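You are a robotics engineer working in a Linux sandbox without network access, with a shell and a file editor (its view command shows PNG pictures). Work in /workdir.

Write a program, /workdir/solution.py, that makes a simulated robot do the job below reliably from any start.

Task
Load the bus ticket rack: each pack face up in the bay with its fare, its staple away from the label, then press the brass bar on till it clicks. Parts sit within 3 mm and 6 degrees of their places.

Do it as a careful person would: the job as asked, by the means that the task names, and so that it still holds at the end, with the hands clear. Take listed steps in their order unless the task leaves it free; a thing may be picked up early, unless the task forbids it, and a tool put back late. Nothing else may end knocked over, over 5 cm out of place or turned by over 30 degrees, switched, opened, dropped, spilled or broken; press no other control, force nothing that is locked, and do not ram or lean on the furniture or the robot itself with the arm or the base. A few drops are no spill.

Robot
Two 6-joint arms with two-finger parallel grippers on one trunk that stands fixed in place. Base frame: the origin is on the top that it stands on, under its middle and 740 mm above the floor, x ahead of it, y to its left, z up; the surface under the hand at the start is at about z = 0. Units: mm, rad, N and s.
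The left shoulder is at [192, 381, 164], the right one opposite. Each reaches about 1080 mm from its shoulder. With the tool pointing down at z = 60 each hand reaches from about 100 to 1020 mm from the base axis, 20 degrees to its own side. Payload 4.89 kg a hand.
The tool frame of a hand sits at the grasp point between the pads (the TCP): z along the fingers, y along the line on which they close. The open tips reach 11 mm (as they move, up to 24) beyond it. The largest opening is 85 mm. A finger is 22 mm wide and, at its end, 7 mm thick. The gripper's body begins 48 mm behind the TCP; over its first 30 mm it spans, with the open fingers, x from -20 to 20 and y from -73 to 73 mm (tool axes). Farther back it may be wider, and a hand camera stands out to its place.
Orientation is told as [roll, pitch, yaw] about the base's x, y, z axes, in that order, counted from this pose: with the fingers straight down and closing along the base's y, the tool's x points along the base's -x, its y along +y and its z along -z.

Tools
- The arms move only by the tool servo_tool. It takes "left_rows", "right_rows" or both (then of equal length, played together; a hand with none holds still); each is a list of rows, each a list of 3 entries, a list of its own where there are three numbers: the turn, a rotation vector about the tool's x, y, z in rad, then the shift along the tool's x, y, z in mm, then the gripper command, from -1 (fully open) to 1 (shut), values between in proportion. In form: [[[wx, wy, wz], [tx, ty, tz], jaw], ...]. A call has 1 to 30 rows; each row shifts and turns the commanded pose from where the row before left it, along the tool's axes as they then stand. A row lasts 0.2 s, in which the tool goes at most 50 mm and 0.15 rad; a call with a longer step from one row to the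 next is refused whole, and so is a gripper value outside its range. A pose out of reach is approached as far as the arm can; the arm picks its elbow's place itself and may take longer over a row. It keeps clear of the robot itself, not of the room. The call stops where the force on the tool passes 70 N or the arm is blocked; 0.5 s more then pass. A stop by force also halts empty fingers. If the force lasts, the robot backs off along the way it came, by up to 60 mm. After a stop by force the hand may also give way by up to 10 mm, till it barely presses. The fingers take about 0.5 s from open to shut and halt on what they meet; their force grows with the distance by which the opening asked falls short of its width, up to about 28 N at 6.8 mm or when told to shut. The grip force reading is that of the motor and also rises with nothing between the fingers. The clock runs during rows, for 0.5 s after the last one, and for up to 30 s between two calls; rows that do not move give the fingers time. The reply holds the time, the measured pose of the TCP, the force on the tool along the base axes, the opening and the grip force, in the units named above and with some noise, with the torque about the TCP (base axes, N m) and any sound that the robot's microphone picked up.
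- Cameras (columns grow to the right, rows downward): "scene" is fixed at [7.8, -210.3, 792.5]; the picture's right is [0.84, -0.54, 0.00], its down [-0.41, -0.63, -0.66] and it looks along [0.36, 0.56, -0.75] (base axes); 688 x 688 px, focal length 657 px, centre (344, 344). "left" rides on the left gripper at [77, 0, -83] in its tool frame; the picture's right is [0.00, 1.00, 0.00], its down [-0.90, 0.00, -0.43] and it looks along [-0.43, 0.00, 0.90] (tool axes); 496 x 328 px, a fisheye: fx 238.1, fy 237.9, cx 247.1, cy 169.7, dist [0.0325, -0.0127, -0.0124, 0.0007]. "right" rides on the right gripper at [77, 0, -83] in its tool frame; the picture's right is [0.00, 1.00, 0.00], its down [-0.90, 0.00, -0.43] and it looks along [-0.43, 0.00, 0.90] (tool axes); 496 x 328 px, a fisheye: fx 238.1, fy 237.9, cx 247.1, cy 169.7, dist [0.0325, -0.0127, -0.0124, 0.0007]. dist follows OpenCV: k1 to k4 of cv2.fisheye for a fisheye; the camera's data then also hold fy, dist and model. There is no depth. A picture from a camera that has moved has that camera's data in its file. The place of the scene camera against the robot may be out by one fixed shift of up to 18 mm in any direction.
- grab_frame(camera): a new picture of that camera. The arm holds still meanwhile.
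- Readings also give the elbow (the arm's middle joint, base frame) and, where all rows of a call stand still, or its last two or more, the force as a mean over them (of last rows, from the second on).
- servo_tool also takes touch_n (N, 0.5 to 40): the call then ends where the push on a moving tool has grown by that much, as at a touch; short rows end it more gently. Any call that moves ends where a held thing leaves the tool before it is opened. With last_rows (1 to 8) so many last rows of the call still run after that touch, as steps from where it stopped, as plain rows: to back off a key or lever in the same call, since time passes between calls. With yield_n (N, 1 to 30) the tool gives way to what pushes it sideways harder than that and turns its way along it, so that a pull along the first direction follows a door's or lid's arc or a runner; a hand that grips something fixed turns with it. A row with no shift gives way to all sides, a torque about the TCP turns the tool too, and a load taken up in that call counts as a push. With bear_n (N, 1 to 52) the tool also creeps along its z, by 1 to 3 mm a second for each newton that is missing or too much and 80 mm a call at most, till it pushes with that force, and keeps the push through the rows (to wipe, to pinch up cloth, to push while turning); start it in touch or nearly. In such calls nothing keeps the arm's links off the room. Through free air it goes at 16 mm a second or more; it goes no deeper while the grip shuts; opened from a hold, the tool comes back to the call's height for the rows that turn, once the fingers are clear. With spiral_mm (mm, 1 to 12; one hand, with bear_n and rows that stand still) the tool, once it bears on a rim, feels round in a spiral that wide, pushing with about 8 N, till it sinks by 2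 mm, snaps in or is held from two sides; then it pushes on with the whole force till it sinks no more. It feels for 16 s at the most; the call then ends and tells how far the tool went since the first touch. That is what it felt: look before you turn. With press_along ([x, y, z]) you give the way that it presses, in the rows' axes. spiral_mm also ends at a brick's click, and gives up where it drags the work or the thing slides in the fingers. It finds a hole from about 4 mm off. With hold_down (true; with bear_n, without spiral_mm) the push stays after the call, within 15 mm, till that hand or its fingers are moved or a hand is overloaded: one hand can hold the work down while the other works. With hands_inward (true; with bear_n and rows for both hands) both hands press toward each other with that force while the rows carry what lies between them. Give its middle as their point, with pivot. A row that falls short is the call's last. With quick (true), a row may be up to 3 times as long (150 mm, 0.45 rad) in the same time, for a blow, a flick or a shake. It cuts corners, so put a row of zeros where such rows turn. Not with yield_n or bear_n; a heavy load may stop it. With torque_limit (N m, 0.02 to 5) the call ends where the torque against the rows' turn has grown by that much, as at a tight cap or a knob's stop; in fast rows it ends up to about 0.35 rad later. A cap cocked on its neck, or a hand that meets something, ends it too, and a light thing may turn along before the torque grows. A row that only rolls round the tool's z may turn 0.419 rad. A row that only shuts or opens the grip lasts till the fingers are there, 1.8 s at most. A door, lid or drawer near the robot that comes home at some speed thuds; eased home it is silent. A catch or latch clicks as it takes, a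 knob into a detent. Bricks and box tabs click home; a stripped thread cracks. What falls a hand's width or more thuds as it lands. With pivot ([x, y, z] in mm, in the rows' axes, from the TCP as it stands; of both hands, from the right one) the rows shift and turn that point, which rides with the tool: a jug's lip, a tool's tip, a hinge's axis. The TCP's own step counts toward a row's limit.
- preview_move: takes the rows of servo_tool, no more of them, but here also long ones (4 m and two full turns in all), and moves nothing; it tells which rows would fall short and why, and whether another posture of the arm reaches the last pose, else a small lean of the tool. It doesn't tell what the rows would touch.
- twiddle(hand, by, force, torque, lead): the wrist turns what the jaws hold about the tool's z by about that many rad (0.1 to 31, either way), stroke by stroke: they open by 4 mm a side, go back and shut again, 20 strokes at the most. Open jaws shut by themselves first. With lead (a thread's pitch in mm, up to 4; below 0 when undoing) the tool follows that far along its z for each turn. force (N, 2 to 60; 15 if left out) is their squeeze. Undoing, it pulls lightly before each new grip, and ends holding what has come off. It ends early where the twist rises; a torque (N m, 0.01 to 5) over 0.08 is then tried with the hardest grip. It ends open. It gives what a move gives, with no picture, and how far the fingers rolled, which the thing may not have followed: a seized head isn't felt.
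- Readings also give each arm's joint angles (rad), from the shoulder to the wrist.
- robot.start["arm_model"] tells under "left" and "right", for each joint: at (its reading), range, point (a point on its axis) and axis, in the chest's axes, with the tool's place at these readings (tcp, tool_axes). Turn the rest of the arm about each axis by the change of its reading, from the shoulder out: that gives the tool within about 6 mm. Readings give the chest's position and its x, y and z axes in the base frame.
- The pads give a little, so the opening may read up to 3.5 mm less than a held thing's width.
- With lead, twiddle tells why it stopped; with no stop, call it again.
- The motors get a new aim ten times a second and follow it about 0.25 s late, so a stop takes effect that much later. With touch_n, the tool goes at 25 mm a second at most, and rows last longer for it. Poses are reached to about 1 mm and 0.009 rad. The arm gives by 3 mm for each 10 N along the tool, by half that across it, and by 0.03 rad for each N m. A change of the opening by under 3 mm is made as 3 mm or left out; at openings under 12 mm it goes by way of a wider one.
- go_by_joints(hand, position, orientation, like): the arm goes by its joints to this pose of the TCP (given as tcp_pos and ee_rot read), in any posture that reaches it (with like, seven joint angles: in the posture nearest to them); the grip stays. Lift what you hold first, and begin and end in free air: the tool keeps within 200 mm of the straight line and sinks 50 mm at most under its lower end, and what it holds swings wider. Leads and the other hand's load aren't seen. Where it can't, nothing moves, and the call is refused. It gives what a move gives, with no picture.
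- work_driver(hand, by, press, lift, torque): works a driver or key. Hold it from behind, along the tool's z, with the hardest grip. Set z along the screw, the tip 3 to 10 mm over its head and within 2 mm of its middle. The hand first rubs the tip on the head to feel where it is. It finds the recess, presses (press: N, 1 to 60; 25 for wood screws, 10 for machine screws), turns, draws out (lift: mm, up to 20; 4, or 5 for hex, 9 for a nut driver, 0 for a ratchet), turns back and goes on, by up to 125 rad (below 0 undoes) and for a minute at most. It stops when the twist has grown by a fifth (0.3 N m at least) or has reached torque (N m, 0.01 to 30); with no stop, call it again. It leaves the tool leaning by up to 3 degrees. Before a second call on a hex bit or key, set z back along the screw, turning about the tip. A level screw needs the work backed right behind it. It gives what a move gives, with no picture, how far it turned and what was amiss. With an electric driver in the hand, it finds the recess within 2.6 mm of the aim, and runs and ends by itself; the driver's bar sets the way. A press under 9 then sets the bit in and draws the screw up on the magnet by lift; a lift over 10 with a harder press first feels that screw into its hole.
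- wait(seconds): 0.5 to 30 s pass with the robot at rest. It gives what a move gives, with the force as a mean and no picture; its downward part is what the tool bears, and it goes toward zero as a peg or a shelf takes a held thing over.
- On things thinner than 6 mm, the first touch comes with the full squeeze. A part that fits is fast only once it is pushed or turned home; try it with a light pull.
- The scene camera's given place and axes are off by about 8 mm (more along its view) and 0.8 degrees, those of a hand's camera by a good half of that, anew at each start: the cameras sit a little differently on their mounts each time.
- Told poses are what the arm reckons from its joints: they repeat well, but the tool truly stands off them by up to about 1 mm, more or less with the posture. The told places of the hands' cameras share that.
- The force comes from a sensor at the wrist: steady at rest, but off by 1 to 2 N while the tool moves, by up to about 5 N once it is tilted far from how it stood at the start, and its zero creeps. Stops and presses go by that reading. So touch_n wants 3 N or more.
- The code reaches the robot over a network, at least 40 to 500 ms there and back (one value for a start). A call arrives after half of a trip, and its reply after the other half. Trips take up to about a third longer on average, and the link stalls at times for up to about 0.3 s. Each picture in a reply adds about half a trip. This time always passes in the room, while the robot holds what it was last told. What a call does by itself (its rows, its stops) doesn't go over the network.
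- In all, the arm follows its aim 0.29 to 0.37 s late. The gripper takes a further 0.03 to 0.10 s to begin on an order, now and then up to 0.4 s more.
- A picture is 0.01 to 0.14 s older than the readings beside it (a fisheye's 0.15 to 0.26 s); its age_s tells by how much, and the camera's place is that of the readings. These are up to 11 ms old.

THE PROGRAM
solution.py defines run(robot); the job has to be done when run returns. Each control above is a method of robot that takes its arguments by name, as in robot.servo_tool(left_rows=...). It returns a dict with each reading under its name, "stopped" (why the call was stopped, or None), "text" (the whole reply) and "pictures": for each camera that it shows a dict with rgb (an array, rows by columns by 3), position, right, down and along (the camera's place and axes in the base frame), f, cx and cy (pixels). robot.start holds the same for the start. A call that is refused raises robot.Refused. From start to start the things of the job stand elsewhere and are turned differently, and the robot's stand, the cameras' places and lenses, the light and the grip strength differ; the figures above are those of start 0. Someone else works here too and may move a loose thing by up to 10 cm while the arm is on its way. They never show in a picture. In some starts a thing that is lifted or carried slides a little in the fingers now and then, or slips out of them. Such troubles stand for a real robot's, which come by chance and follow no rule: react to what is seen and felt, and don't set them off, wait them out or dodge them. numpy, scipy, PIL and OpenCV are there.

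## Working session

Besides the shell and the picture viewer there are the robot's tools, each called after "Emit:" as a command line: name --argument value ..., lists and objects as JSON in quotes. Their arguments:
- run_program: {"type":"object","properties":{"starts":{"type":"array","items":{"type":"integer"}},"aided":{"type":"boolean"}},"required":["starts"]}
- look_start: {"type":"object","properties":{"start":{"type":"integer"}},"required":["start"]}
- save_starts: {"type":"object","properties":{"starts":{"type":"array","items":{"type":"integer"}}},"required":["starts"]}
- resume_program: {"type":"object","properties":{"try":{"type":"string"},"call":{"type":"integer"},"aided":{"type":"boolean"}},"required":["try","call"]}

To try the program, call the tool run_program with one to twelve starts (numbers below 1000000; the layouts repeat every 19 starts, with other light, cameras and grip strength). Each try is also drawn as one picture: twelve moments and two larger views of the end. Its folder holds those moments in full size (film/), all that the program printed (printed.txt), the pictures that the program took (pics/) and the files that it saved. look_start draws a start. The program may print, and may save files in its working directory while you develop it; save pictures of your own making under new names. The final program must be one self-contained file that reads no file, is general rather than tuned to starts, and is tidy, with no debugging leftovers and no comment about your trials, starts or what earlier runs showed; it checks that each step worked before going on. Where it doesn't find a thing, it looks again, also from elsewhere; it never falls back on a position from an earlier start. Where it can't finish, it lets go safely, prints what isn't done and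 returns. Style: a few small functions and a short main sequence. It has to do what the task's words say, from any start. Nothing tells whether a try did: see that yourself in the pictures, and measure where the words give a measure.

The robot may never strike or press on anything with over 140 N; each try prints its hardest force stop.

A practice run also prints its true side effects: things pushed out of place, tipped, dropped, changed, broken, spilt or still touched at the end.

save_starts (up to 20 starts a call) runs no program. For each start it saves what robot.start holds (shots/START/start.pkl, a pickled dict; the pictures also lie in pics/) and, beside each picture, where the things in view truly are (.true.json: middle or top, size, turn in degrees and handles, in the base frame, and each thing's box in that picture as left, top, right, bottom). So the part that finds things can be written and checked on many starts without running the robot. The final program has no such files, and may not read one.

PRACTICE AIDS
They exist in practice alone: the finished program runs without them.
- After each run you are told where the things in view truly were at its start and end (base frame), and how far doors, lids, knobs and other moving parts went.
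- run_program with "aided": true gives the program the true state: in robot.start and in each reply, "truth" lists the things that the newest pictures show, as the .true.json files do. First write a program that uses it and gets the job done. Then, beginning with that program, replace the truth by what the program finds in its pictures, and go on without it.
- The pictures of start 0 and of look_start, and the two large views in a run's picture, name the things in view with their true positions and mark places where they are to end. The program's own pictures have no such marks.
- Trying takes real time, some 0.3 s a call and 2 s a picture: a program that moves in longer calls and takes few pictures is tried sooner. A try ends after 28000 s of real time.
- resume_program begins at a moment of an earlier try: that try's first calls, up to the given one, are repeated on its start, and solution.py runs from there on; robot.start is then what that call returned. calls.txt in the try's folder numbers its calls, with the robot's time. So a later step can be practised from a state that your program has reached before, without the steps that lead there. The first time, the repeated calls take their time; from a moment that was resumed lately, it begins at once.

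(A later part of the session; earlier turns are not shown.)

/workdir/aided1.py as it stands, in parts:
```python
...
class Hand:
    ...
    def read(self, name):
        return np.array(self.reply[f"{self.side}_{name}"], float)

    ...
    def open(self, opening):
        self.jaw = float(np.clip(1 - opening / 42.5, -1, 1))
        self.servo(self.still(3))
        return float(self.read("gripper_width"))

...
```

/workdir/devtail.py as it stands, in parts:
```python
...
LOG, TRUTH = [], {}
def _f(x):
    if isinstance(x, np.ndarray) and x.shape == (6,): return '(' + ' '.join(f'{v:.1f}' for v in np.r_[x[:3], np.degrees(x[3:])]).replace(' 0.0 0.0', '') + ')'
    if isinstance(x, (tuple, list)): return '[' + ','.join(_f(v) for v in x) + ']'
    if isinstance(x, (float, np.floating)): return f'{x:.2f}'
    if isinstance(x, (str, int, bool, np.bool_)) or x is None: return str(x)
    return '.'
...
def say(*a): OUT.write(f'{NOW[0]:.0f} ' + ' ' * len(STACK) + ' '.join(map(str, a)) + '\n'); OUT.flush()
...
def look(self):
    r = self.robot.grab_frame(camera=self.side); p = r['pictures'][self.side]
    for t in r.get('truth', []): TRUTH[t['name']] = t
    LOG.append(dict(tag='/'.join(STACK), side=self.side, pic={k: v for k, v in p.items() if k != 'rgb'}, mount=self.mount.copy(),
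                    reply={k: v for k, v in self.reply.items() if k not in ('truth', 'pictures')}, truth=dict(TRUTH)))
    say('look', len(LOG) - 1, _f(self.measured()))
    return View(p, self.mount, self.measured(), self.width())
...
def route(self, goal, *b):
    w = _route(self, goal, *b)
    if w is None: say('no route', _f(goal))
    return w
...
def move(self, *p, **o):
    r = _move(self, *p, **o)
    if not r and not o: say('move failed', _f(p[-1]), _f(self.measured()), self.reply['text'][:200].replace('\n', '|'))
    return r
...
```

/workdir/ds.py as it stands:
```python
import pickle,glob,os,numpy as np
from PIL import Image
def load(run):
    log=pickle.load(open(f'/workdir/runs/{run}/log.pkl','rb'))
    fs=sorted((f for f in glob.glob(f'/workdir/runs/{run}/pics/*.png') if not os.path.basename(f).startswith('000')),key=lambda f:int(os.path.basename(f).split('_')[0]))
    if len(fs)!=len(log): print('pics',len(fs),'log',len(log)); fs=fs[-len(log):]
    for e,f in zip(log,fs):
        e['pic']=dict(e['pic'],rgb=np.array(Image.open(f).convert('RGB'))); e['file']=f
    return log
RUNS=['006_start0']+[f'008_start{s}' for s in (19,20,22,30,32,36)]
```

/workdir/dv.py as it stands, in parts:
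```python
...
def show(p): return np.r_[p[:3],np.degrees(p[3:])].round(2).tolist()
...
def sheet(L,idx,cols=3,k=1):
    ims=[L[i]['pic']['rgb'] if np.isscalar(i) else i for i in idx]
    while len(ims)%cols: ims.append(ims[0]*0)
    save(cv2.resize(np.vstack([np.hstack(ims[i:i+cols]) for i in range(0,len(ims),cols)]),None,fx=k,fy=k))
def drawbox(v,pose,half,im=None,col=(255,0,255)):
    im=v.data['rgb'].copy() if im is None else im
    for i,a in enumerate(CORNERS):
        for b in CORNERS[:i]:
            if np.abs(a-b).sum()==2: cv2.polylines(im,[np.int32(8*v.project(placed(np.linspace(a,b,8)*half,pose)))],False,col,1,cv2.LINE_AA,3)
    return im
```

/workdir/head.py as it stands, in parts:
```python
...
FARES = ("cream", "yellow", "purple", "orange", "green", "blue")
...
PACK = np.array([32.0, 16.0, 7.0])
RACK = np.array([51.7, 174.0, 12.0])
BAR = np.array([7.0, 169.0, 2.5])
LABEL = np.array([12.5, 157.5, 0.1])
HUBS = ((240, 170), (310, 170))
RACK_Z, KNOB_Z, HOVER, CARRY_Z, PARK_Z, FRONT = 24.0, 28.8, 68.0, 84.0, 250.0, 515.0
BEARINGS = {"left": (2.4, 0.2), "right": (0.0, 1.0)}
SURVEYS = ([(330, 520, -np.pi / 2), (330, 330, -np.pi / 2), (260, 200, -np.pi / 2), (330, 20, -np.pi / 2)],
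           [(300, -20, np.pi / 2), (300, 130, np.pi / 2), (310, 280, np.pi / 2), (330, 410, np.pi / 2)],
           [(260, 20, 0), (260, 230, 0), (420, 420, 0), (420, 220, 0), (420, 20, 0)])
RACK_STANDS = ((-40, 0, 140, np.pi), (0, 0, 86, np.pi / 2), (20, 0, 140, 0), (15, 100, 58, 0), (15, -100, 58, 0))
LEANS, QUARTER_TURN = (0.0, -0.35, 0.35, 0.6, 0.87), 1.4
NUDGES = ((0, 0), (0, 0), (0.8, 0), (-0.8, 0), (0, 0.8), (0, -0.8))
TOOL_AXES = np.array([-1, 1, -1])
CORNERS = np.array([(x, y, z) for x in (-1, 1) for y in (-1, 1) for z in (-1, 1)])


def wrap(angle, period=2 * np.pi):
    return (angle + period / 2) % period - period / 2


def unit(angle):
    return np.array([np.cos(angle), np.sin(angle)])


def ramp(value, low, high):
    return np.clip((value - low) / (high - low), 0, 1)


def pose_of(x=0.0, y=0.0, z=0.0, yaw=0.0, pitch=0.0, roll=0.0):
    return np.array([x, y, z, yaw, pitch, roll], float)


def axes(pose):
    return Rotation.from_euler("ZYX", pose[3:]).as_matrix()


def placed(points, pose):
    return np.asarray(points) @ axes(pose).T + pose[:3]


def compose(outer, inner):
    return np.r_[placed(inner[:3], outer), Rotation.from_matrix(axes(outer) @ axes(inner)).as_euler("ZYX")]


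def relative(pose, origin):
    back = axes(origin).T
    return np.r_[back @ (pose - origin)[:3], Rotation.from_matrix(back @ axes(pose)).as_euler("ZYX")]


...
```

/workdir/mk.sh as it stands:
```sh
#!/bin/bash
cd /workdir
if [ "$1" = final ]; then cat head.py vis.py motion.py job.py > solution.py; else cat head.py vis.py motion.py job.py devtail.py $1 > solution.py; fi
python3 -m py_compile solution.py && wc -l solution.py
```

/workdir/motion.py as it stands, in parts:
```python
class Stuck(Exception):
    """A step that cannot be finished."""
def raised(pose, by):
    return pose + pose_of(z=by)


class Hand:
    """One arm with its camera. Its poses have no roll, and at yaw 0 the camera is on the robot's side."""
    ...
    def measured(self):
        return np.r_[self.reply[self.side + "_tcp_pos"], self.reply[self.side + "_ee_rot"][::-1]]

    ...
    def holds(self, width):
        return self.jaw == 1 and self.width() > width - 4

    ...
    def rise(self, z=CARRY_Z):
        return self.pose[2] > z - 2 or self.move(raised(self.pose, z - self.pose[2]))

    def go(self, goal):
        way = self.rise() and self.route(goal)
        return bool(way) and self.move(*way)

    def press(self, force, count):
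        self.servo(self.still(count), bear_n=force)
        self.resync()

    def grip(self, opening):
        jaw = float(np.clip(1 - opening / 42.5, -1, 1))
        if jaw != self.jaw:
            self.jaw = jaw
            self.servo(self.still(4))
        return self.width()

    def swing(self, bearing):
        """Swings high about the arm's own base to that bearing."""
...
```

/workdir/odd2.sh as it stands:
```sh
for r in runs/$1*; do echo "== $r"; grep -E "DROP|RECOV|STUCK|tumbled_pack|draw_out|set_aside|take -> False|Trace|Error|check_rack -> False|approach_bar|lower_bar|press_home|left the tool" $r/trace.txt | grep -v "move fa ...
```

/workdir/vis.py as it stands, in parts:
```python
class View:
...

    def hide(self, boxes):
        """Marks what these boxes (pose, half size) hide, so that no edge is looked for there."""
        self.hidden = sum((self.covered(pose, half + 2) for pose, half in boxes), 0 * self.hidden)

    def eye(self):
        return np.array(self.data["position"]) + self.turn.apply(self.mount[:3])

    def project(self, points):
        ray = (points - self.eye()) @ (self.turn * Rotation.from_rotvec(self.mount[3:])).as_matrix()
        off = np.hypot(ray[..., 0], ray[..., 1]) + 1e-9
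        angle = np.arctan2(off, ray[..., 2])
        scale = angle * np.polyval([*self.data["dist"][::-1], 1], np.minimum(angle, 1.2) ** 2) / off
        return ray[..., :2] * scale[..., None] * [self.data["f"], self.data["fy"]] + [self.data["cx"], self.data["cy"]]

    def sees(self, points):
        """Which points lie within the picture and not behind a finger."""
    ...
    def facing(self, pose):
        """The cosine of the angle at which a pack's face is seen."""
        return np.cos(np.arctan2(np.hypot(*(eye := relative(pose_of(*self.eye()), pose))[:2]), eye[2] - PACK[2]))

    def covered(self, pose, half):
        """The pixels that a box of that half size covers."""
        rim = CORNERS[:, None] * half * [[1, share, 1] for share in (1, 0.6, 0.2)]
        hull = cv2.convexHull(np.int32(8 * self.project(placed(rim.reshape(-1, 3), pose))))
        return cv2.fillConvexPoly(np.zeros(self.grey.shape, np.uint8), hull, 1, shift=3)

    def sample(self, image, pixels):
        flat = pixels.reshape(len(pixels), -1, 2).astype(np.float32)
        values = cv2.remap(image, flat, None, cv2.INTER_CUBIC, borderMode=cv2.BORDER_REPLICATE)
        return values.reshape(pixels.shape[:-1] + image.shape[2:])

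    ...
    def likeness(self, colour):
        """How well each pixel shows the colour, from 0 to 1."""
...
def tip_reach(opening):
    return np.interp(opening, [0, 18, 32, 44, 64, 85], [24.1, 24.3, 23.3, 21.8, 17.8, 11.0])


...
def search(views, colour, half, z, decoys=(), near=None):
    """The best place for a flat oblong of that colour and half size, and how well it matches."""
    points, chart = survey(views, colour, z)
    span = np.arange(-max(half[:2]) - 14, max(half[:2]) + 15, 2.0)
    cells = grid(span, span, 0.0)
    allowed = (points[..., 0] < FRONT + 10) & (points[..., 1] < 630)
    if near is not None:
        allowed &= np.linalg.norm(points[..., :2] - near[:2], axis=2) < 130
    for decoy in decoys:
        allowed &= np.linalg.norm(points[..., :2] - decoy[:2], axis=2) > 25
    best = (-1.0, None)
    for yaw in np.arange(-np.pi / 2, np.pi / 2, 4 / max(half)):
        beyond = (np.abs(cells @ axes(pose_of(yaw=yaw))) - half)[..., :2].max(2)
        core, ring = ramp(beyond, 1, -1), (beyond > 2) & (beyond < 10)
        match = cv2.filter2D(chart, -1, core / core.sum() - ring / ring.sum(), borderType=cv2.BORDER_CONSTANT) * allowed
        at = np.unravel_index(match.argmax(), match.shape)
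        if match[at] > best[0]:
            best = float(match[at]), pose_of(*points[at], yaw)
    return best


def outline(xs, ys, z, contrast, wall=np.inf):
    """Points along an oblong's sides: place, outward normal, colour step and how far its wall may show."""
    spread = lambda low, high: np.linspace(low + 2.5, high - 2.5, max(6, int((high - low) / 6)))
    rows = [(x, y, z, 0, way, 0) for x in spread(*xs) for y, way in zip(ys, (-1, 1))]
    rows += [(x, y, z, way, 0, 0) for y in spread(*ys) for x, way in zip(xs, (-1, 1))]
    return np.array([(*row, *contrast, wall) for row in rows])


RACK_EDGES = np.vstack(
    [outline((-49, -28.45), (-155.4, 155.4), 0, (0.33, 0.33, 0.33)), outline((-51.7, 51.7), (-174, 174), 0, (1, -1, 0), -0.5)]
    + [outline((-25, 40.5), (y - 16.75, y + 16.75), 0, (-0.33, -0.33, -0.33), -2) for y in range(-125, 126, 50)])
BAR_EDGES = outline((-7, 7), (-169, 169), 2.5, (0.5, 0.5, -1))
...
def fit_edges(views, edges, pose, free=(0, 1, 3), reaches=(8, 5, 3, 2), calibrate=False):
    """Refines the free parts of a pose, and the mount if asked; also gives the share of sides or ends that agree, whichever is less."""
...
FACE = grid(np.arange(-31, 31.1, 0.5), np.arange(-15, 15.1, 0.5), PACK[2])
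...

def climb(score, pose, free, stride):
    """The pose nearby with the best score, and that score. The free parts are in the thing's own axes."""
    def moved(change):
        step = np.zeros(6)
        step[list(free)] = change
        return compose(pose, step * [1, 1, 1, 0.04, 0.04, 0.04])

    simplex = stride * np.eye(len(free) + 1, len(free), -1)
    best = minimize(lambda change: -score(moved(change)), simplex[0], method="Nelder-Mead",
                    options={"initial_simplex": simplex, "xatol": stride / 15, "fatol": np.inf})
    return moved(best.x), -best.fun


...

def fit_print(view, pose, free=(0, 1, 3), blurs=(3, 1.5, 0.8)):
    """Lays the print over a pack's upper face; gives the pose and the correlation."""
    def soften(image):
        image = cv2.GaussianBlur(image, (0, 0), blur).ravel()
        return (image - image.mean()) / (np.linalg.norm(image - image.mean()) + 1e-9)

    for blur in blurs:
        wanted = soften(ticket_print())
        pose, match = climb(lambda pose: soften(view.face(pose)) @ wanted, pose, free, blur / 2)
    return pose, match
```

View /workdir/v/a.png

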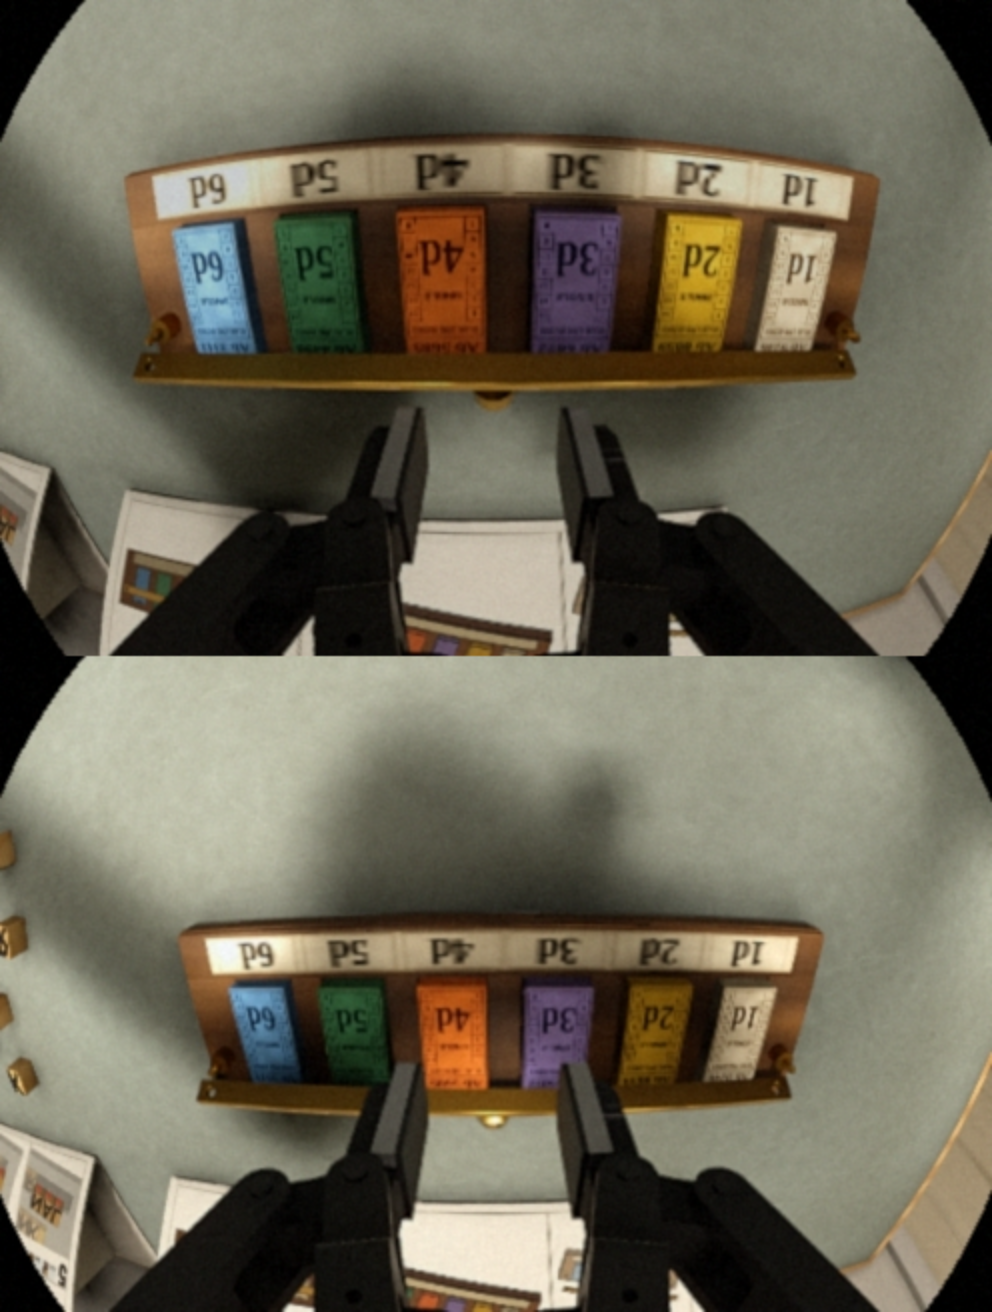

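```bash
cd /workdir && python3 - <<'E'
s=open('head.py').read()
s=s.replace("LABEL = np.array([12.5, 157.5, 0.1])\n","")
s=s.replace("CORNERS = np.array([(x, y, z) for x in (-1, 1) for y in (-1, 1) for z in (-1, 1)])\n","")
s+='''

def box(half, x=0.0, z=0.0):
    """A box as the corners of slices short enough to stay convex in a fisheye's picture."""
    cuts = np.linspace(-half[1], half[1], int(half[1] / 30) + 2)
    return np.array([list(product((x - half[0], x + half[0]), ends, (z - half[2], z + half[2]))) for ends in zip(cuts, cuts[1:])])


def best(fits):
    """Of pairs of a pose and its score, the one that scores highest."""
    return max(fits, key=lambda fit: fit[1])


PACK_SHAPE, LABEL_SHAPE = box(PACK), box((12.5, 157.5, 0), x=-38.7)
BAR_SHAPE = np.vstack([box(BAR), box((8, 8, 8.5), z=11)])
'''
open('head.py','w').write(s)

s=open('vis.py').read()
old=s[s.index("    def hide("):s.index("    def eye(")]
s=s.replace(old,'''    def hide(self, things):
        """Marks what these things (pose, shape) hide, so that no edge is looked for there."""
        self.hidden = cv2.dilate(sum((self.covered(*thing) for thing in things), 0 * self.hidden), np.ones((9, 9)))

''')
old=s[s.index("    def covered("):s.index("    def sample(")]
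s=s.replace(old,'''    def covered(self, pose, shape):
        """The pixels that a shape covers at this pose."""
        mask = np.zeros(self.grey.shape, np.uint8)
        for corners in np.int32(8 * self.project(placed(shape, pose))):
            cv2.fillConvexPoly(mask, cv2.convexHull(corners), 1, shift=3)
        return mask

''')
old=s[s.index("    best = (-1.0, None)"):s.index("def outline")]
s=s.replace(old,'''    fits = []
    for yaw in np.arange(-np.pi / 2, np.pi / 2, 4 / max(half)):
        beyond = (np.abs(cells @ axes(pose_of(yaw=yaw))) - half)[..., :2].max(2)
        core, ring = ramp(beyond, 1, -1), (beyond > 2) & (beyond < 10)
        match = cv2.filter2D(chart, -1, core / core.sum() - ring / ring.sum(), borderType=cv2.BORDER_CONSTANT) * allowed
        at = np.unravel_index(match.argmax(), match.shape)
        fits.append((pose_of(*points[at], yaw), match[at]))
    return best(fits)


''')
old=s[s.index("def climb("):s.index("def fit_print")]
s=s.replace(old,'''def climb(score, pose, shape, free, stride):
    """The pose nearby with the best score, and that score. The free parts are in the thing's own axes."""
    size = np.abs(shape).max((0, 1))
    scale = np.r_[1, 1, 1, 1.3 / np.sqrt(size @ size - size[::-1] ** 2)]

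    def moved(change):
        step = np.zeros(6)
        step[list(free)] = change
        return compose(pose, step * scale)

    simplex = stride * np.eye(len(free) + 1, len(free), -1)
    peak = minimize(lambda change: -score(moved(change)), simplex[0], method="Nelder-Mead",
                    options={"initial_simplex": simplex, "xatol": stride / 15, "fatol": np.inf})
    return moved(peak.x), -peak.fun


def fit_shape(views, colour, shape, pose, free=range(6)):
    """Lays a shape's silhouette over the colour; gives the pose and the net count of pixels explained."""
    gains = [(view.likeness(colour) - 0.5).astype(np.float32) for view in views]

    def gain(pose):
        masks = [view.covered(pose, shape) for view in views]
        return sum(cv2.mean(g, mask)[0] * cv2.countNonZero(mask) for g, mask in zip(gains, masks))

    for stride in (5, 2):
        pose, score = climb(gain, pose, shape, free, stride)
    return pose, score


''')
s=s.replace("@ wanted, pose, free, blur / 2)","@ wanted, pose, PACK_SHAPE, free, blur / 2)")
open('vis.py','w').write(s)
E
cat > job.py <<'E'


class Bench:
    """What is known of the table, and the hand at work there."""

    def __init__(self, robot):
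        self.hands = {side: Hand(robot, side) for side in ("left", "right")}
        self.hand = self.rack = None
        self.places, self.loaded, self.surveys = {}, set(), 0

    def use(self, side):
        """Swings the other arm out of the way and this one in."""
        if self.hand is not self.hands[side]:
            for name in sorted(self.hands, key=lambda name: name == side):
                if not self.hands[name].swing(BEARINGS[name][name == side]):
                    raise Stuck(f"the {name} arm cannot swing")
            self.hand = self.hands[side]
        return self.hand

    def arm_for(self, place):
        """The hand for a thing: the one at work if the thing is neither too near its base nor too far."""
        radius = {side: np.linalg.norm(place[:2] - hand.base) for side, hand in self.hands.items()}
        hand = self.use("left" if radius["right"] > 895 or self.hand.side == "left" and radius["left"] > 300 else "right")
        if not hand.calibrated:
            calibrate(self)
        return hand

    def views_from(self, poses):
        return [self.hand.look() for pose in poses if self.hand.go(pose)]

    def overview(self):
        """Pictures of the whole table, from other places than the last time."""
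        self.surveys += 1
        views = self.views_from([pose_of(x, y, 170, yaw) for x, y, yaw in SURVEYS[self.surveys % len(SURVEYS)]])
        if not views:
            raise Stuck("the table cannot be looked over")
        return views

    def bay(self, colour):
        return compose(self.rack, pose_of(7.75, 125 - 50 * FARES.index(colour), 3))

    def bar_seat(self):
        return across(compose(self.rack, pose_of(21.75, 0, 13.5)))

    def packs_in_rack(self):
        return [(self.bay(colour), PACK_SHAPE) for colour in self.loaded]


def across(pose):
    """The level pose with the same line for its y, and its x pointing away from the robot."""
    x, y = axes(pose)[:2, 1]
    return pose_of(*pose[:3], wrap(np.arctan2(-x, y), np.pi))


def upright(pose):
    return axes(pose)[2, 2] > np.cos(0.2)


def rack_in(view, guess, free):
    """The rack's pose in a view, whichever way round it stands and however far along the guess is out."""
    guesses = [compose(guess, pose_of(y=shift, yaw=turn)) for shift in range(-32, 33, 16) for turn in (0, np.pi)]
    return best(fit_edges([view], RACK_EDGES, guess, free, (12, 6, 3, 2)) for guess in guesses)


def calibrate(bench):
    """Measures the rack, and how the hand's camera is mounted, from pictures all round the rack."""
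    hand = bench.hand
    for _ in range(3):
        views = bench.views_from([compose(across(bench.rack), pose_of(*stand)) for stand in RACK_STANDS])
        high = [view for view in views if view.tool[2] > 150]
        if len(high) == 2 and len(views) > 3:
            bench.rack = rack_in(high[1], search(high[1:], "wood", RACK, RACK_Z)[0], (0, 1, 2, 3))[0]
            bench.rack[2] = RACK_Z
            for some, reaches in ((high, (30, 15, 6, 3)), (views, (8, 4, 2, 2))):
                for view in some:
                    view.hide(bench.packs_in_rack())
                bench.rack, agreement = fit_edges(some, RACK_EDGES, bench.rack, reaches=reaches, calibrate=True)
            if agreement > 0.6:
                hand.calibrated = True
                return
        hand.mount[:] = 0
        bench.rack = search(bench.overview(), "wood", RACK, RACK_Z)[0]
    raise Stuck("the rack is not found")


def check_rack(bench, view, *covering):
    """Measures the rack anew in this view. If it is not there any more, finds it again and gives False."""
    view.hide([*bench.packs_in_rack(), *covering])
    for reaches in ((3, 2), (10, 5, 3, 2)):
        rack, agreement = fit_edges([view], RACK_EDGES, bench.rack, reaches=reaches)
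        if agreement > 0.42:
            bench.rack = rack
            return True
    bench.hand.rise(190)
    view = bench.hand.look()
    rack, agreement = rack_in(view, search([view], "wood", RACK, RACK_Z)[0], (0, 1, 3))
    if agreement < 0.6:
        guess = search(bench.overview(), "wood", RACK, RACK_Z)[0]
        rack = next((rack_in(view, guess, (0, 1, 3))[0] for view in bench.views_from([raised(guess, 140)])), guess)
    bench.rack = rack
    return False


def spot_pack(bench, views, colour, z=12, **where):
    """Searches the views for a pack, which the rack's pale label is not to pass for."""
    for view in views:
        view.label = view.covered(bench.rack, LABEL_SHAPE)
    return search(views, colour, PACK, z, **where)


def flat_pack(views, colour, guess):
    """A pack's pose if it lies face up on the table, and how well its print bears that out."""
    view = max(views, key=lambda view: view.sees(guess[None, :3])[0] / np.linalg.norm(view.eye() - guess[:3]))
    shape = fit_shape([view], colour, PACK_SHAPE, pose_of(*guess[:2], PACK[2], guess[3]), (0, 1, 3))[0]
    return best(fit_print(view, shape + pose_of(yaw=turn)) for turn in (0, np.pi))


def tumbled_pack(bench, colour, guess):
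    """A pack's pose however it lies, from pictures all round it; None if no pack is there."""
    first = bench.hand.pose[3]
    views = bench.views_from([pose_of(*(guess[:2] - 25 * unit(yaw)), 115, yaw) for yaw in first + np.arange(4) * np.pi / 2])
    if len(views) < 2:
        return None
    middle = best(spot_pack(bench, views, colour, z, near=guess) for z in (10, 25, 40))[0]
    attitudes = [(0, 0, 0), (0, 0.4, 0), (0, -0.4, 0), (0, 0, 0.8), (0, 0, -0.8), (0, 0, 1.57), (0, 1.56, 0), (1.57, 1.56, 0)]
    body, gain = best(fit_shape(views, colour, PACK_SHAPE, compose(middle, pose_of(0, 0, 0, *attitude))) for attitude in attitudes)
    if gain < 0.25 * sum(view.covered(body, PACK_SHAPE).sum() for view in views):
        return None
    prints = []
    for face in (compose(body, pose_of(yaw=turn, roll=flip)) for turn in (0, np.pi) for flip in (0, np.pi)):
        view = max(views, key=lambda view: view.facing(face))
        prints.append((face, fit_print(view, face, (0, 1, 2, 3))[1] if view.facing(face) > 0.25 else 0.35 - view.facing(face) / 10))
    return best(prints)[0]


def grasps(pack):
    """Ways to take a pack, the best first: the tool's pose, the width gripped and the lean to add that rights the pack."""
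    frame, ways = axes(pack), []
    floor = placed(PACK_SHAPE, pack)[..., 2].min()
    for axis, side, lean in product((1, 0), (1, -1), LEANS):
        yaw = np.arctan2(-side * frame[0, axis], side * frame[1, axis])
        tilt = wrap(np.arctan2(-frame[:2, 2] @ unit(yaw), frame[2, 2]) - 0.4) + 0.4
        tilt = np.pi if abs(tilt) > 2.6 else tilt
        turn = np.clip(tilt - (np.pi / 2 if tilt > 1.9 else 0), 0, QUARTER_TURN)
        turn = turn if lean + turn < LEANS[1] + QUARTER_TURN + 0.01 and not upright(pack) else 0.0
        tip = pack[:2] + unit(yaw) * (np.sign(lean) * (12 if axis else 5) - 7.7 * np.sin(2 * lean))
        height = max(pack[2] - 2, max(floor, 0) + 2 + 11 * abs(np.sin(lean)))
        tool = compose(pose_of(*tip, height, yaw, lean), pose_of(z=tip_reach(2 * PACK[axis])))
        camera = placed([-77, 0, 83], tool)
        if upright(pack):
            cost = 0.5 * (side < 0) if axis and not lean else 3 + abs(lean)
        else:
            cost = 3 * (abs(tilt) > 0.9 and not turn) + abs(lean) + 0.5 * (axis == (turn > 1)) + 2 * abs(frame[2, axis])
        if abs(frame[2, axis]) < 0.75 and camera[0] < FRONT:
            ways.append((cost + (camera[0] < 130), tool, 2 * PACK[axis], turn))
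    return [way[1:] for way in sorted(ways, key=lambda way: way[0])]


def plan_grasp(hand, pack, blocked):
    """The best grasp in reach, if any; widths at which the fingers have met something come last."""
    hand.rise()
    for tool, width, turn in sorted(grasps(pack), key=lambda way: blocked.count(way[1])):
        hand.grip(width + 14)
        if hand.route(raised(tool, HOVER), tool):
            return tool, width, turn
    return None


def draw_out(hand, pack):
    """Drags a pack that no grasp reaches toward the open table, under the shut fingertips."""
    inward = np.arctan2(*(HUBS[0] - pack[:2])[::-1])
    top = placed(PACK_SHAPE, pack)[..., 2].max()
    hand.grip(0)
    for swerve, (turn, lean) in product((0, -0.4, 0.4), ((0, 0.6), (np.pi, -0.35), (0, 0.87))):
        tips = pose_of(*(pack[:2] + 8 * unit(inward)), top, inward + swerve + turn, lean)
        tool = compose(tips, pose_of(z=tip_reach(0)))
        if hand.route(raised(tool, HOVER), tool) and hand.go(raised(tool, HOVER)):
            hand.move(raised(tool, -3), touch_n=4)
            hand.move(hand.pose + pose_of(*(80 * unit(inward))), step=5, bear_n=5, press_along=(-axes(tool)[2] * TOOL_AXES).tolist())
            hand.rise()
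            return pack + pose_of(*(80 * unit(inward)))
    raise Stuck("a pack is out of reach")


def approach_pack(bench, colour, blocked):
    """Brings a hand over the pack, looking again till its pose is sure; gives the pose and the grasp."""
    pack, sure, decoys = bench.places[colour], False, []
    for _ in range(12):
        if pack is None:
            views = bench.overview()
            pack, sure = flat_pack(views, colour, spot_pack(bench, views, colour, decoys=decoys)[0])[0], False
        hand = bench.arm_for(pack)
        grasp = plan_grasp(hand, pack, blocked)
        if grasp is None:
            pack, sure = draw_out(hand, pack), False
            continue
        if not hand.go(raised(grasp[0], HOVER)):
            continue
        if sure:
            return pack, grasp
        view = hand.look()
        guess, score = spot_pack(bench, [view], colour, decoys=decoys, near=pack)
        if score < 0.4:
            pack = None
            continue
        pack, match = flat_pack([view], colour, guess)
        sure = match > 0.55
        if not sure and np.linalg.norm((guess - grasp[0])[:2]) < 45:
            pack, sure = tumbled_pack(bench, colour, guess), True
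            decoys += [guess] * (pack is None)
    raise Stuck(f"the {colour} pack is not found")


def take(hand, tool, width):
    """Goes down to the grasp, grips and lifts; gives False where the fingers meet something else."""
    hand.move(tool, touch_n=6)
    clear = hand.measured()[2] < tool[2] + 6 and (hand.grip(0) < 3 or abs(hand.width() - width) < 4)
    if not clear:
        hand.grip(width + 14)
    hand.rise()
    return clear


def free_spots(bench, colour):
    """Places for a pack on the open table, the clearest first, each with the ways that the tool may face."""
    others = [place[:2] for name, place in bench.places.items() if name not in {colour, *bench.loaded}]
    spots = [pose_of(x, y) for x in range(170, 291, 30) for y in range(0, 271, 30)]

    def clearance(spot):
        from_rack = np.linalg.norm(np.maximum(np.abs(relative(spot, bench.rack)[:2]) - RACK[:2], 0))
        return min([from_rack + 25] + [np.linalg.norm(spot[:2] - other) for other in others])
    return [spot + pose_of(yaw=yaw) for spot in sorted(spots, key=clearance)[:-7:-1] for yaw in (-np.pi / 2, np.pi / 2, np.pi, 0)]


def set_aside(hand, shape, in_hand, spots, turn):
    """Lays the held thing on the first spot in reach, leaning the tool further by the turn; tells where it is."""
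    width = hand.width()
    for spot in spots:
        tool = pose_of(yaw=spot[3], pitch=hand.pose[4] + turn)
        corners = placed(shape, compose(tool, in_hand))
        tool[:3] = spot[:3] - [*corners.mean((0, 1))[:2], corners[..., 2].min()]
        if hand.route(raised(tool, HOVER), tool):
            if hand.go(raised(tool, HOVER)):
                hand.move(raised(tool, -3), touch_n=4)
            if hand.holds(width) and hand.pose[2] > tool[2] + 25:
                break
            hand.grip(width + 14)
            return compose(hand.pose, in_hand)
    raise Stuck("there is no room to lay a part down")


def held_pack(view, in_hand):
    """Where the pack sits in the hand, as it may have slid; None if its print is not there."""
    for x, z in ((0, 0), (0, -4), (6, -2), (-6, -2), (0, -8)):
        pack, match = fit_print(view, compose(view.tool, raised(in_hand, z) + pose_of(x)), (0, 1, 2))
        tilted, better = fit_print(view, pack, (0, 2, 4), (3, 1))
        if max(match, better) > 0.62:
            return raised(relative(tilted if better > match + 0.04 else pack, view.tool), -0.4)
    return None


def insert(bench, colour, in_hand):
    """Lowers the held pack into its bay and lets go of it once it is seated."""
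    hand = bench.hand
    for nudge in NUDGES:
        above = compose(bench.bay(colour), relative(pose_of(), in_hand))
        if not (hand.holds(32) and hand.go(np.r_[above[:2], CARRY_Z, above[3:]]) and hand.holds(32)):
            return
        view = hand.look()
        in_hand = held_pack(view, in_hand)
        if in_hand is None:
            return
        if not check_rack(bench, view, (compose(view.tool, in_hand), PACK_SHAPE)):
            continue
        seat = compose(compose(bench.bay(colour), pose_of(*nudge)), relative(pose_of(), in_hand))
        if hand.move(np.r_[seat[:2], CARRY_Z - 8, seat[3:]]) and hand.move(raised(seat, 7), touch_n=6):
            hand.move(raised(seat, -3), step=1, touch_n=4)
            if 1 < hand.pose[2] - seat[2] < 5.5:
                hand.press(8, 4)
            if abs(hand.pose[2] - seat[2]) < 1.8:
                hand.grip(40)


def in_bay(bench, view, colour):
    bay = bench.bay(colour)
    pack, match = fit_print(view, bay)
    miss = relative(pack, bay)
    tint = max(FARES, key=lambda other: view.sample(view.likeness(other), view.project(placed(FACE, pack))).mean())
    return match > 0.55 and tint == colour and np.abs(miss[:2]).max() < 2 and abs(miss[3]) < 0.05


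def on_table(pose):
    return raised(across(pose), PACK[2] - pose[2])


def load_pack(bench, colour):
    """Brings a pack into its bay, by way of the open table where it must be turned or taken anew."""
    blocked = []
    for _ in range(12):
        pack, (tool, width, turn) = approach_pack(bench, colour, blocked)
        hand, in_hand = bench.hand, relative(pack, tool)
        blocked = [] if take(hand, tool, width) else blocked + [width]
        if upright(pack) and width < 48 and not tool[4]:
            insert(bench, colour, pose_of(*in_hand[:4]))
        hand.rise()
        bench.places[colour] = on_table(compose(hand.pose, in_hand))
        if hand.holds(width):
            bench.places[colour] = on_table(set_aside(hand, PACK_SHAPE, in_hand, free_spots(bench, colour), turn))
        elif np.linalg.norm((hand.pose - bench.bay(colour))[:2]) < 40:
            hand.grip(40)
            view = hand.look()
            if check_rack(bench, view, (bench.bay(colour), PACK_SHAPE)) and in_bay(bench, view, colour):
                bench.loaded.add(colour)
                return
    raise Stuck(f"the {colour} pack will not go into its bay")


def check_bays(bench):
    """Looks into all bays and takes those that are not right off the list."""
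    for group in (FARES[:3], FARES[3:]):
        for _ in range(3):
            views = bench.views_from([raised(across(bench.bay(group[1])), 65)])
            if views and check_rack(bench, views[0]):
                break
        for colour in group:
            if not views or not in_bay(bench, views[0], colour):
                bench.loaded.discard(colour)
                bench.places[colour] = on_table(bench.bay(colour))


def load_packs(bench):
    for _ in range(4):
        reach = lambda colour: np.linalg.norm(bench.places[colour][:2] - bench.hands["right"].base)
        for colour in sorted(set(FARES) - bench.loaded, key=reach):
            load_pack(bench, colour)
        check_bays(bench)
        if len(bench.loaded) == len(FARES):
            return
    raise Stuck("not all packs stay in their bays")


def find_bar(bench):
    """The bar's pose however it lies, from pictures over it."""
    guess = bench.places["brass"]
    for _ in range(6):
        bench.arm_for(guess).grip(36)
        stand = on_table(guess)
        views = bench.views_from([compose(stand, pose_of(x, z=z)) for x, z in BAR_STANDS])
        guess, score = best(search(views, "brass", BAR, z) for z in range(5, 50, 10)) if len(views) > 1 else (None, 0)
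        if score < 0.35:
            guess = search(bench.overview(), "brass", BAR, 15)[0]
        elif np.linalg.norm((guess - stand)[:2]) < 40:
            bar, agreement = best(fit_edges(views, BAR_EDGES, guess + pose_of(roll=roll), (0, 1, 2, 3, 5), (14, 8, 4, 2))
                                  for roll in (0, 0.1, -0.1))
            if agreement > 0.8:
                return bar
            return best(fit_shape(views, "brass", BAR_SHAPE, compose(bar, pose_of(pitch=tip))) for tip in (0, 1.2, -1.2, 2.1, -2.1))[0]
    raise Stuck("the bar is not found")


def right_bar(hand, bar):
    """Takes a bar that has tipped over by the side of its knob and lays it down more upright."""
    knob, yaw = axes(bar)[:, 2], across(bar)[3]
    if knob[:2] @ unit(yaw) > 0 and bar[0] < FRONT - 90:
        yaw += np.pi
    tilt = np.arctan2(-knob[:2] @ unit(yaw), knob[2])
    middle = placed([0, 0, 11.5], bar)
    tool = pose_of(*(middle[:2] - 9 * np.sign(tilt) * unit(yaw)), middle[2] - 6 + tip_reach(18), yaw)
    if hand.go(raised(tool, 50)) and take(hand, tool, 18) and hand.holds(18):
        return set_aside(hand, BAR_SHAPE, relative(bar, tool), [pose_of(*spot) for spot in BAR_SPOTS], np.clip(tilt, -0.4, 1.05))
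    return hand.pose


def lower_bar(bench):
    """Lowers the held bar onto the posts; tells whether they went into its holes."""
    hand, in_hand = bench.hand, pose_of(z=-KNOB_Z)
    for _ in range(5):
        if not (hand.holds(18) and hand.go(raised(bench.bar_seat(), KNOB_Z + 28)) and hand.holds(18)):
            return False
        view = hand.look()
        bar = compose(view.tool, in_hand)
        bar[3] = search([view], "brass", BAR, bar[2], near=bar)[0][3]
        bar, agreement = fit_edges([view], BAR_EDGES, bar, (0, 2, 3), (12, 6, 3, 2))
        if agreement > 0.4 and check_rack(bench, view, (bar, BAR_SHAPE)):
            in_hand = relative(bar, view.tool)
            seat = compose(bench.bar_seat(), relative(pose_of(), in_hand))
            if hand.move(raised(seat, 20)) and hand.move(raised(seat, 13), touch_n=6):
                hand.move(raised(seat, -1), step=1, touch_n=4)
                if 0 < hand.pose[2] - seat[2] < 11 and hand.holds(18):
                    hand.press(10, 4)
                    if hand.pose[2] - seat[2] < 5.5:
                        return True
    return False


def press_home(hand):
    """Presses the held bar down; tells whether it clicked."""
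    for force in (32, 42):
        hand.press(force, 8)
        if "snap" in hand.reply["text"] or "click" in hand.reply["text"]:
            return True
    return False


def fit_bar(bench):
    """Takes the bar by its knob, sets it on the posts and presses it on."""
    clicked = False
    for _ in range(12):
        bar, hand = find_bar(bench), bench.hand
        miss = relative(across(bar), bench.bar_seat())
        on_posts = upright(bar) and np.abs(miss[:2]).max() < 3 and abs(miss[3]) < 0.02 and abs(miss[2]) < 6
        if on_posts and clicked:
            return
        if axes(bar)[2, 2] < np.cos(0.7):
            bench.places["brass"] = right_bar(hand, bar)
            continue
        knob = across(compose(bar, pose_of(z=KNOB_Z)))
        if not hand.go(raised(knob, 50)):
            raise Stuck("the bar is out of reach")
        if on_posts:
            hand.move(knob, touch_n=6)
            hand.grip(0)
        clicked = (on_posts or take(hand, knob, 18) and lower_bar(bench)) and press_home(hand)
        let_go(hand)
        bench.places["brass"] = hand.pose
    raise Stuck("the bar is not pressed on")


def let_go(hand):
    """Sets down whatever the hand holds, opens and draws back."""
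    if hand.jaw == 1:
        if hand.holds(14) and hand.pose[2] > 75:
            hand.move(raised(hand.pose, 20 - hand.pose[2]), touch_n=4)
        hand.grip(hand.width() + 14)
    hand.rise(100)


def find_things(bench):
    bench.use("right")
    views = bench.overview()
    bench.rack = search(views, "wood", RACK, RACK_Z)[0]
    calibrate(bench)
    for colour in FARES:
        bench.places[colour] = flat_pack(views, colour, spot_pack(bench, views, colour)[0])[0]
    bench.places["brass"] = search(views, "brass", BAR, 5)[0]


def run(robot):
    bench = Bench(robot)
    try:
        find_things(bench)
        load_packs(bench)
        fit_bar(bench)
        print("Done: all six packs are in their bays and the bar has clicked on.")
    except (Stuck, robot.Refused) as trouble:
        missing = [f"{FARES.index(colour) + 1}d" for colour in FARES if colour not in bench.loaded]
        print(f"Not done: {trouble}. Packs not loaded: {', '.join(missing) or 'none'}; the bar is not known to be on.")
    if bench.hand:
        let_go(bench.hand)
        bench.hand.rise(PARK_Z)
E
python3 - <<'E'
s=open('/workdir/head.py').read()
s=s.replace("LEANS, QUARTER_TURN =","BAR_STANDS, BAR_SPOTS = ((40, 160), (-60, 130), (0, 110)), ((230, 150, 0, np.pi), (180, 150, 0, 0))\nLEANS, QUARTER_TURN =")
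open('/workdir/head.py','w').write(s)
s=open('/workdir/devtail.py').read()
s=s.replace("approach_bar","find_bar right_bar")
open('/workdir/devtail.py','w').write(s)
s=open('/workdir/dv.py').read()
s=s.replace("def drawbox","CORNERS=np.array(list(product((-1,1),repeat=3)))\ndef drawbox")
open('/workdir/dv.py','w').write(s)
E
sed -i 's/approach_bar/find_bar|right_bar/' odd2.sh
cat > t11.py <<'E'
from dv import *
import time
L,M=views('014_start53')
for idx in ([76,77,78],[79,80,81]):
    V=[L[i]['v'] for i in idx]; t=time.time()
    guess,score=best(search(V,"brass",BAR,z) for z in range(5,50,10))
    bar,a=best(fit_edges(V,BAR_EDGES,guess+pose_of(roll=roll),(0,1,2,3,5),(14,8,4,2)) for roll in (0,0.1,-0.1))
    print(show(bar),a,time.time()-t)
    F=[fit_shape(V,"brass",BAR_SHAPE,compose(bar,pose_of(pitch=tip))) for tip in (0,1.2,-1.2,2.1,-2.1)]
    for p,g in F: print('  ',show(across(p)),axes(p)[:,2].round(2),round(g))
    print(time.time()-t, L[idx[0]]['truth']['keeper bar'])
p=best(F)[0]
ims=[]
for v in V:
    ims.append(drawbox(v,compose(p,pose_of(z=11)),np.array([8,8,8.5]),drawbox(v,p,BAR))); 
for v in V: ims.append(np.dstack([v.likeness('brass')*255]*3).astype(np.uint8))
sheet(L,ims,3)
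E
python3 t11.py
```

```text
[408.17, 199.95, 44.33, 1.68, 0.0, -0.4] 0.3611111111111111 6.36722469329834
   [410.81, 197.57, 40.68, 1.93, 0.0, 0.0] [0.4  0.01 0.91] 4905
   [412.65, 199.15, 36.49, 1.79, 0.0, 0.0] [ 0.98  0.03 -0.2 ] 4972
   [411.29, 205.86, 39.13, 0.37, 0.0, 0.0] [-0.96  0.01  0.27] 4569
   [412.96, 197.49, 36.45, 2.2, 0.0, 0.0] [ 0.59  0.02 -0.8 ] 4890
   [412.29, 199.11, 37.53, 1.91, 0.0, 0.0] [-0.97 -0.03  0.22] 4638
7.136792898178101 {'name': 'keeper bar', 'centre': [417.0, 199.0, 37.0], 'size': [338.0, 18.0, 22.0], 'yaw': -88.0, 'tilt': 122, 'foot_top_z': [23.0, 50.0]}
[408.27, 199.65, 44.21, 1.72, 0.0, -0.37] 0.3888888888888889 6.435072898864746
   [410.54, 198.64, 40.6, 2.53, 0.0, 0.0] [0.4  0.   0.92] 5253
   [411.76, 199.01, 37.79, 1.75, 0.0, 0.0] [ 0.98  0.03 -0.19] 5378
   [411.61, 201.99, 38.1, 1.31, 0.0, 0.0] [-0.98 -0.02  0.18] 4968
   [410.28, 199.9, 40.69, 1.74, 0.0, 0.0] [ 0.96  0.03 -0.29] 5285
   [411.74, 198.64, 38.09, 1.94, 0.0, 0.0] [-0.98 -0.03  0.2 ] 4981
7.162432670593262 {'name': 'keeper bar', 'centre': [417.0, 199.0, 37.0], 'size': [338.0, 18.0, 22.0], 'yaw': -88.0, 'tilt': 122, 'foot_top_z': [23.0, 50.0]}
```

View /workdir/v/a.png

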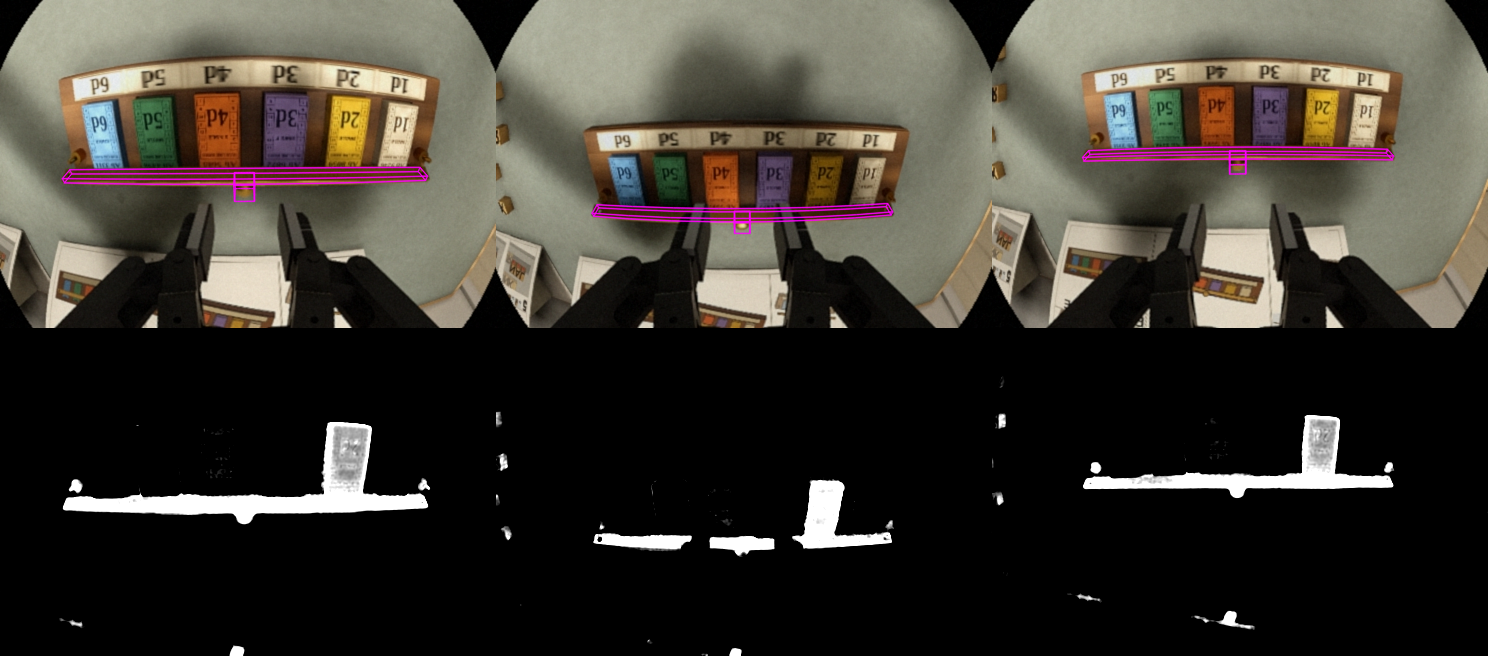

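```bash
cd /workdir && python3 - <<'E'
s=open('head.py').read()
s=s.replace("BAR_SHAPE = np.vstack([box(BAR), box((8, 8, 8.5), z=11)])","BAR_SHAPE = np.vstack([box(BAR)] + [placed(box((3.4, 8.3, 8.5), z=11), pose_of(yaw=yaw)) for yaw in np.arange(4) * np.pi / 4])")
open('head.py','w').write(s)
E
cat > x_bar.py <<'E'
def experiment(robot):
    rng = np.random.default_rng(int(robot.start['pictures']['scene']['rgb'][::7, ::7].sum()))
    bench = Bench(robot)
    find_things(bench)
    load_packs(bench)
    def true_bar():
        hand = bench.arm_for(bench.places['brass']); hand.grip(36)
        stand = on_table(bench.places['brass'])
        bench.views_from([compose(stand, pose_of(0, z=130))])
        t = TRUTH['keeper bar']; c = across(pose_of(*t['centre'], np.radians(t['yaw'] + 90))); stand = on_table(c)
        STACK.append('data')
        views = bench.views_from([compose(stand, pose_of(*p)) for p in ((40, 0, 160), (-30, 0, 130), (0, 90, 95), (0, -90, 95), (0, 0, 95), (30, 0, 110))])
        STACK.pop()
        tilt = np.radians(t.get('tilt', 0)) if t.get('tilt', 0) > 25 else 0
        gain = lambda p: sum(((v.likeness('brass') - 0.5) * v.covered(p, BAR_SHAPE)).sum() for v in views)
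        bar = max((compose(c + pose_of(pitch=s * tilt), pose_of(z=-8.5)) for s in (1, -1)), key=gain)
        say('TRUE', len(LOG) - 6, t, _f(bar))
        return bar
    try:
        for k in range(7):
            bar, hand = true_bar(), bench.hand
            if axes(bar)[2, 2] < np.cos(0.7):
                bench.places['brass'] = right_bar(hand, bar); continue
            knob = across(compose(bar, pose_of(z=KNOB_Z)))
            hand.go(raised(knob, 50))
            if take(hand, knob, 18) and hand.holds(18):
                goal = compose(raised(bench.bar_seat(), KNOB_Z + 28), pose_of(rng.choice([4, 20, 23, 30, 34]), rng.uniform(-10, 10), 0, rng.uniform(-0.02, 0.02)))
                hand.go(goal); hand.grip(36); hand.rise(120)
                say('DROP bar', _f(relative(goal, bench.bar_seat())))
            bench.places['brass'] = hand.pose
        fit_bar(bench)
    except Stuck as e:
        say('STUCK', e)
    let_go(bench.hand)
E
./mk.sh x_bar.py
```

```text
993 solution.py
```

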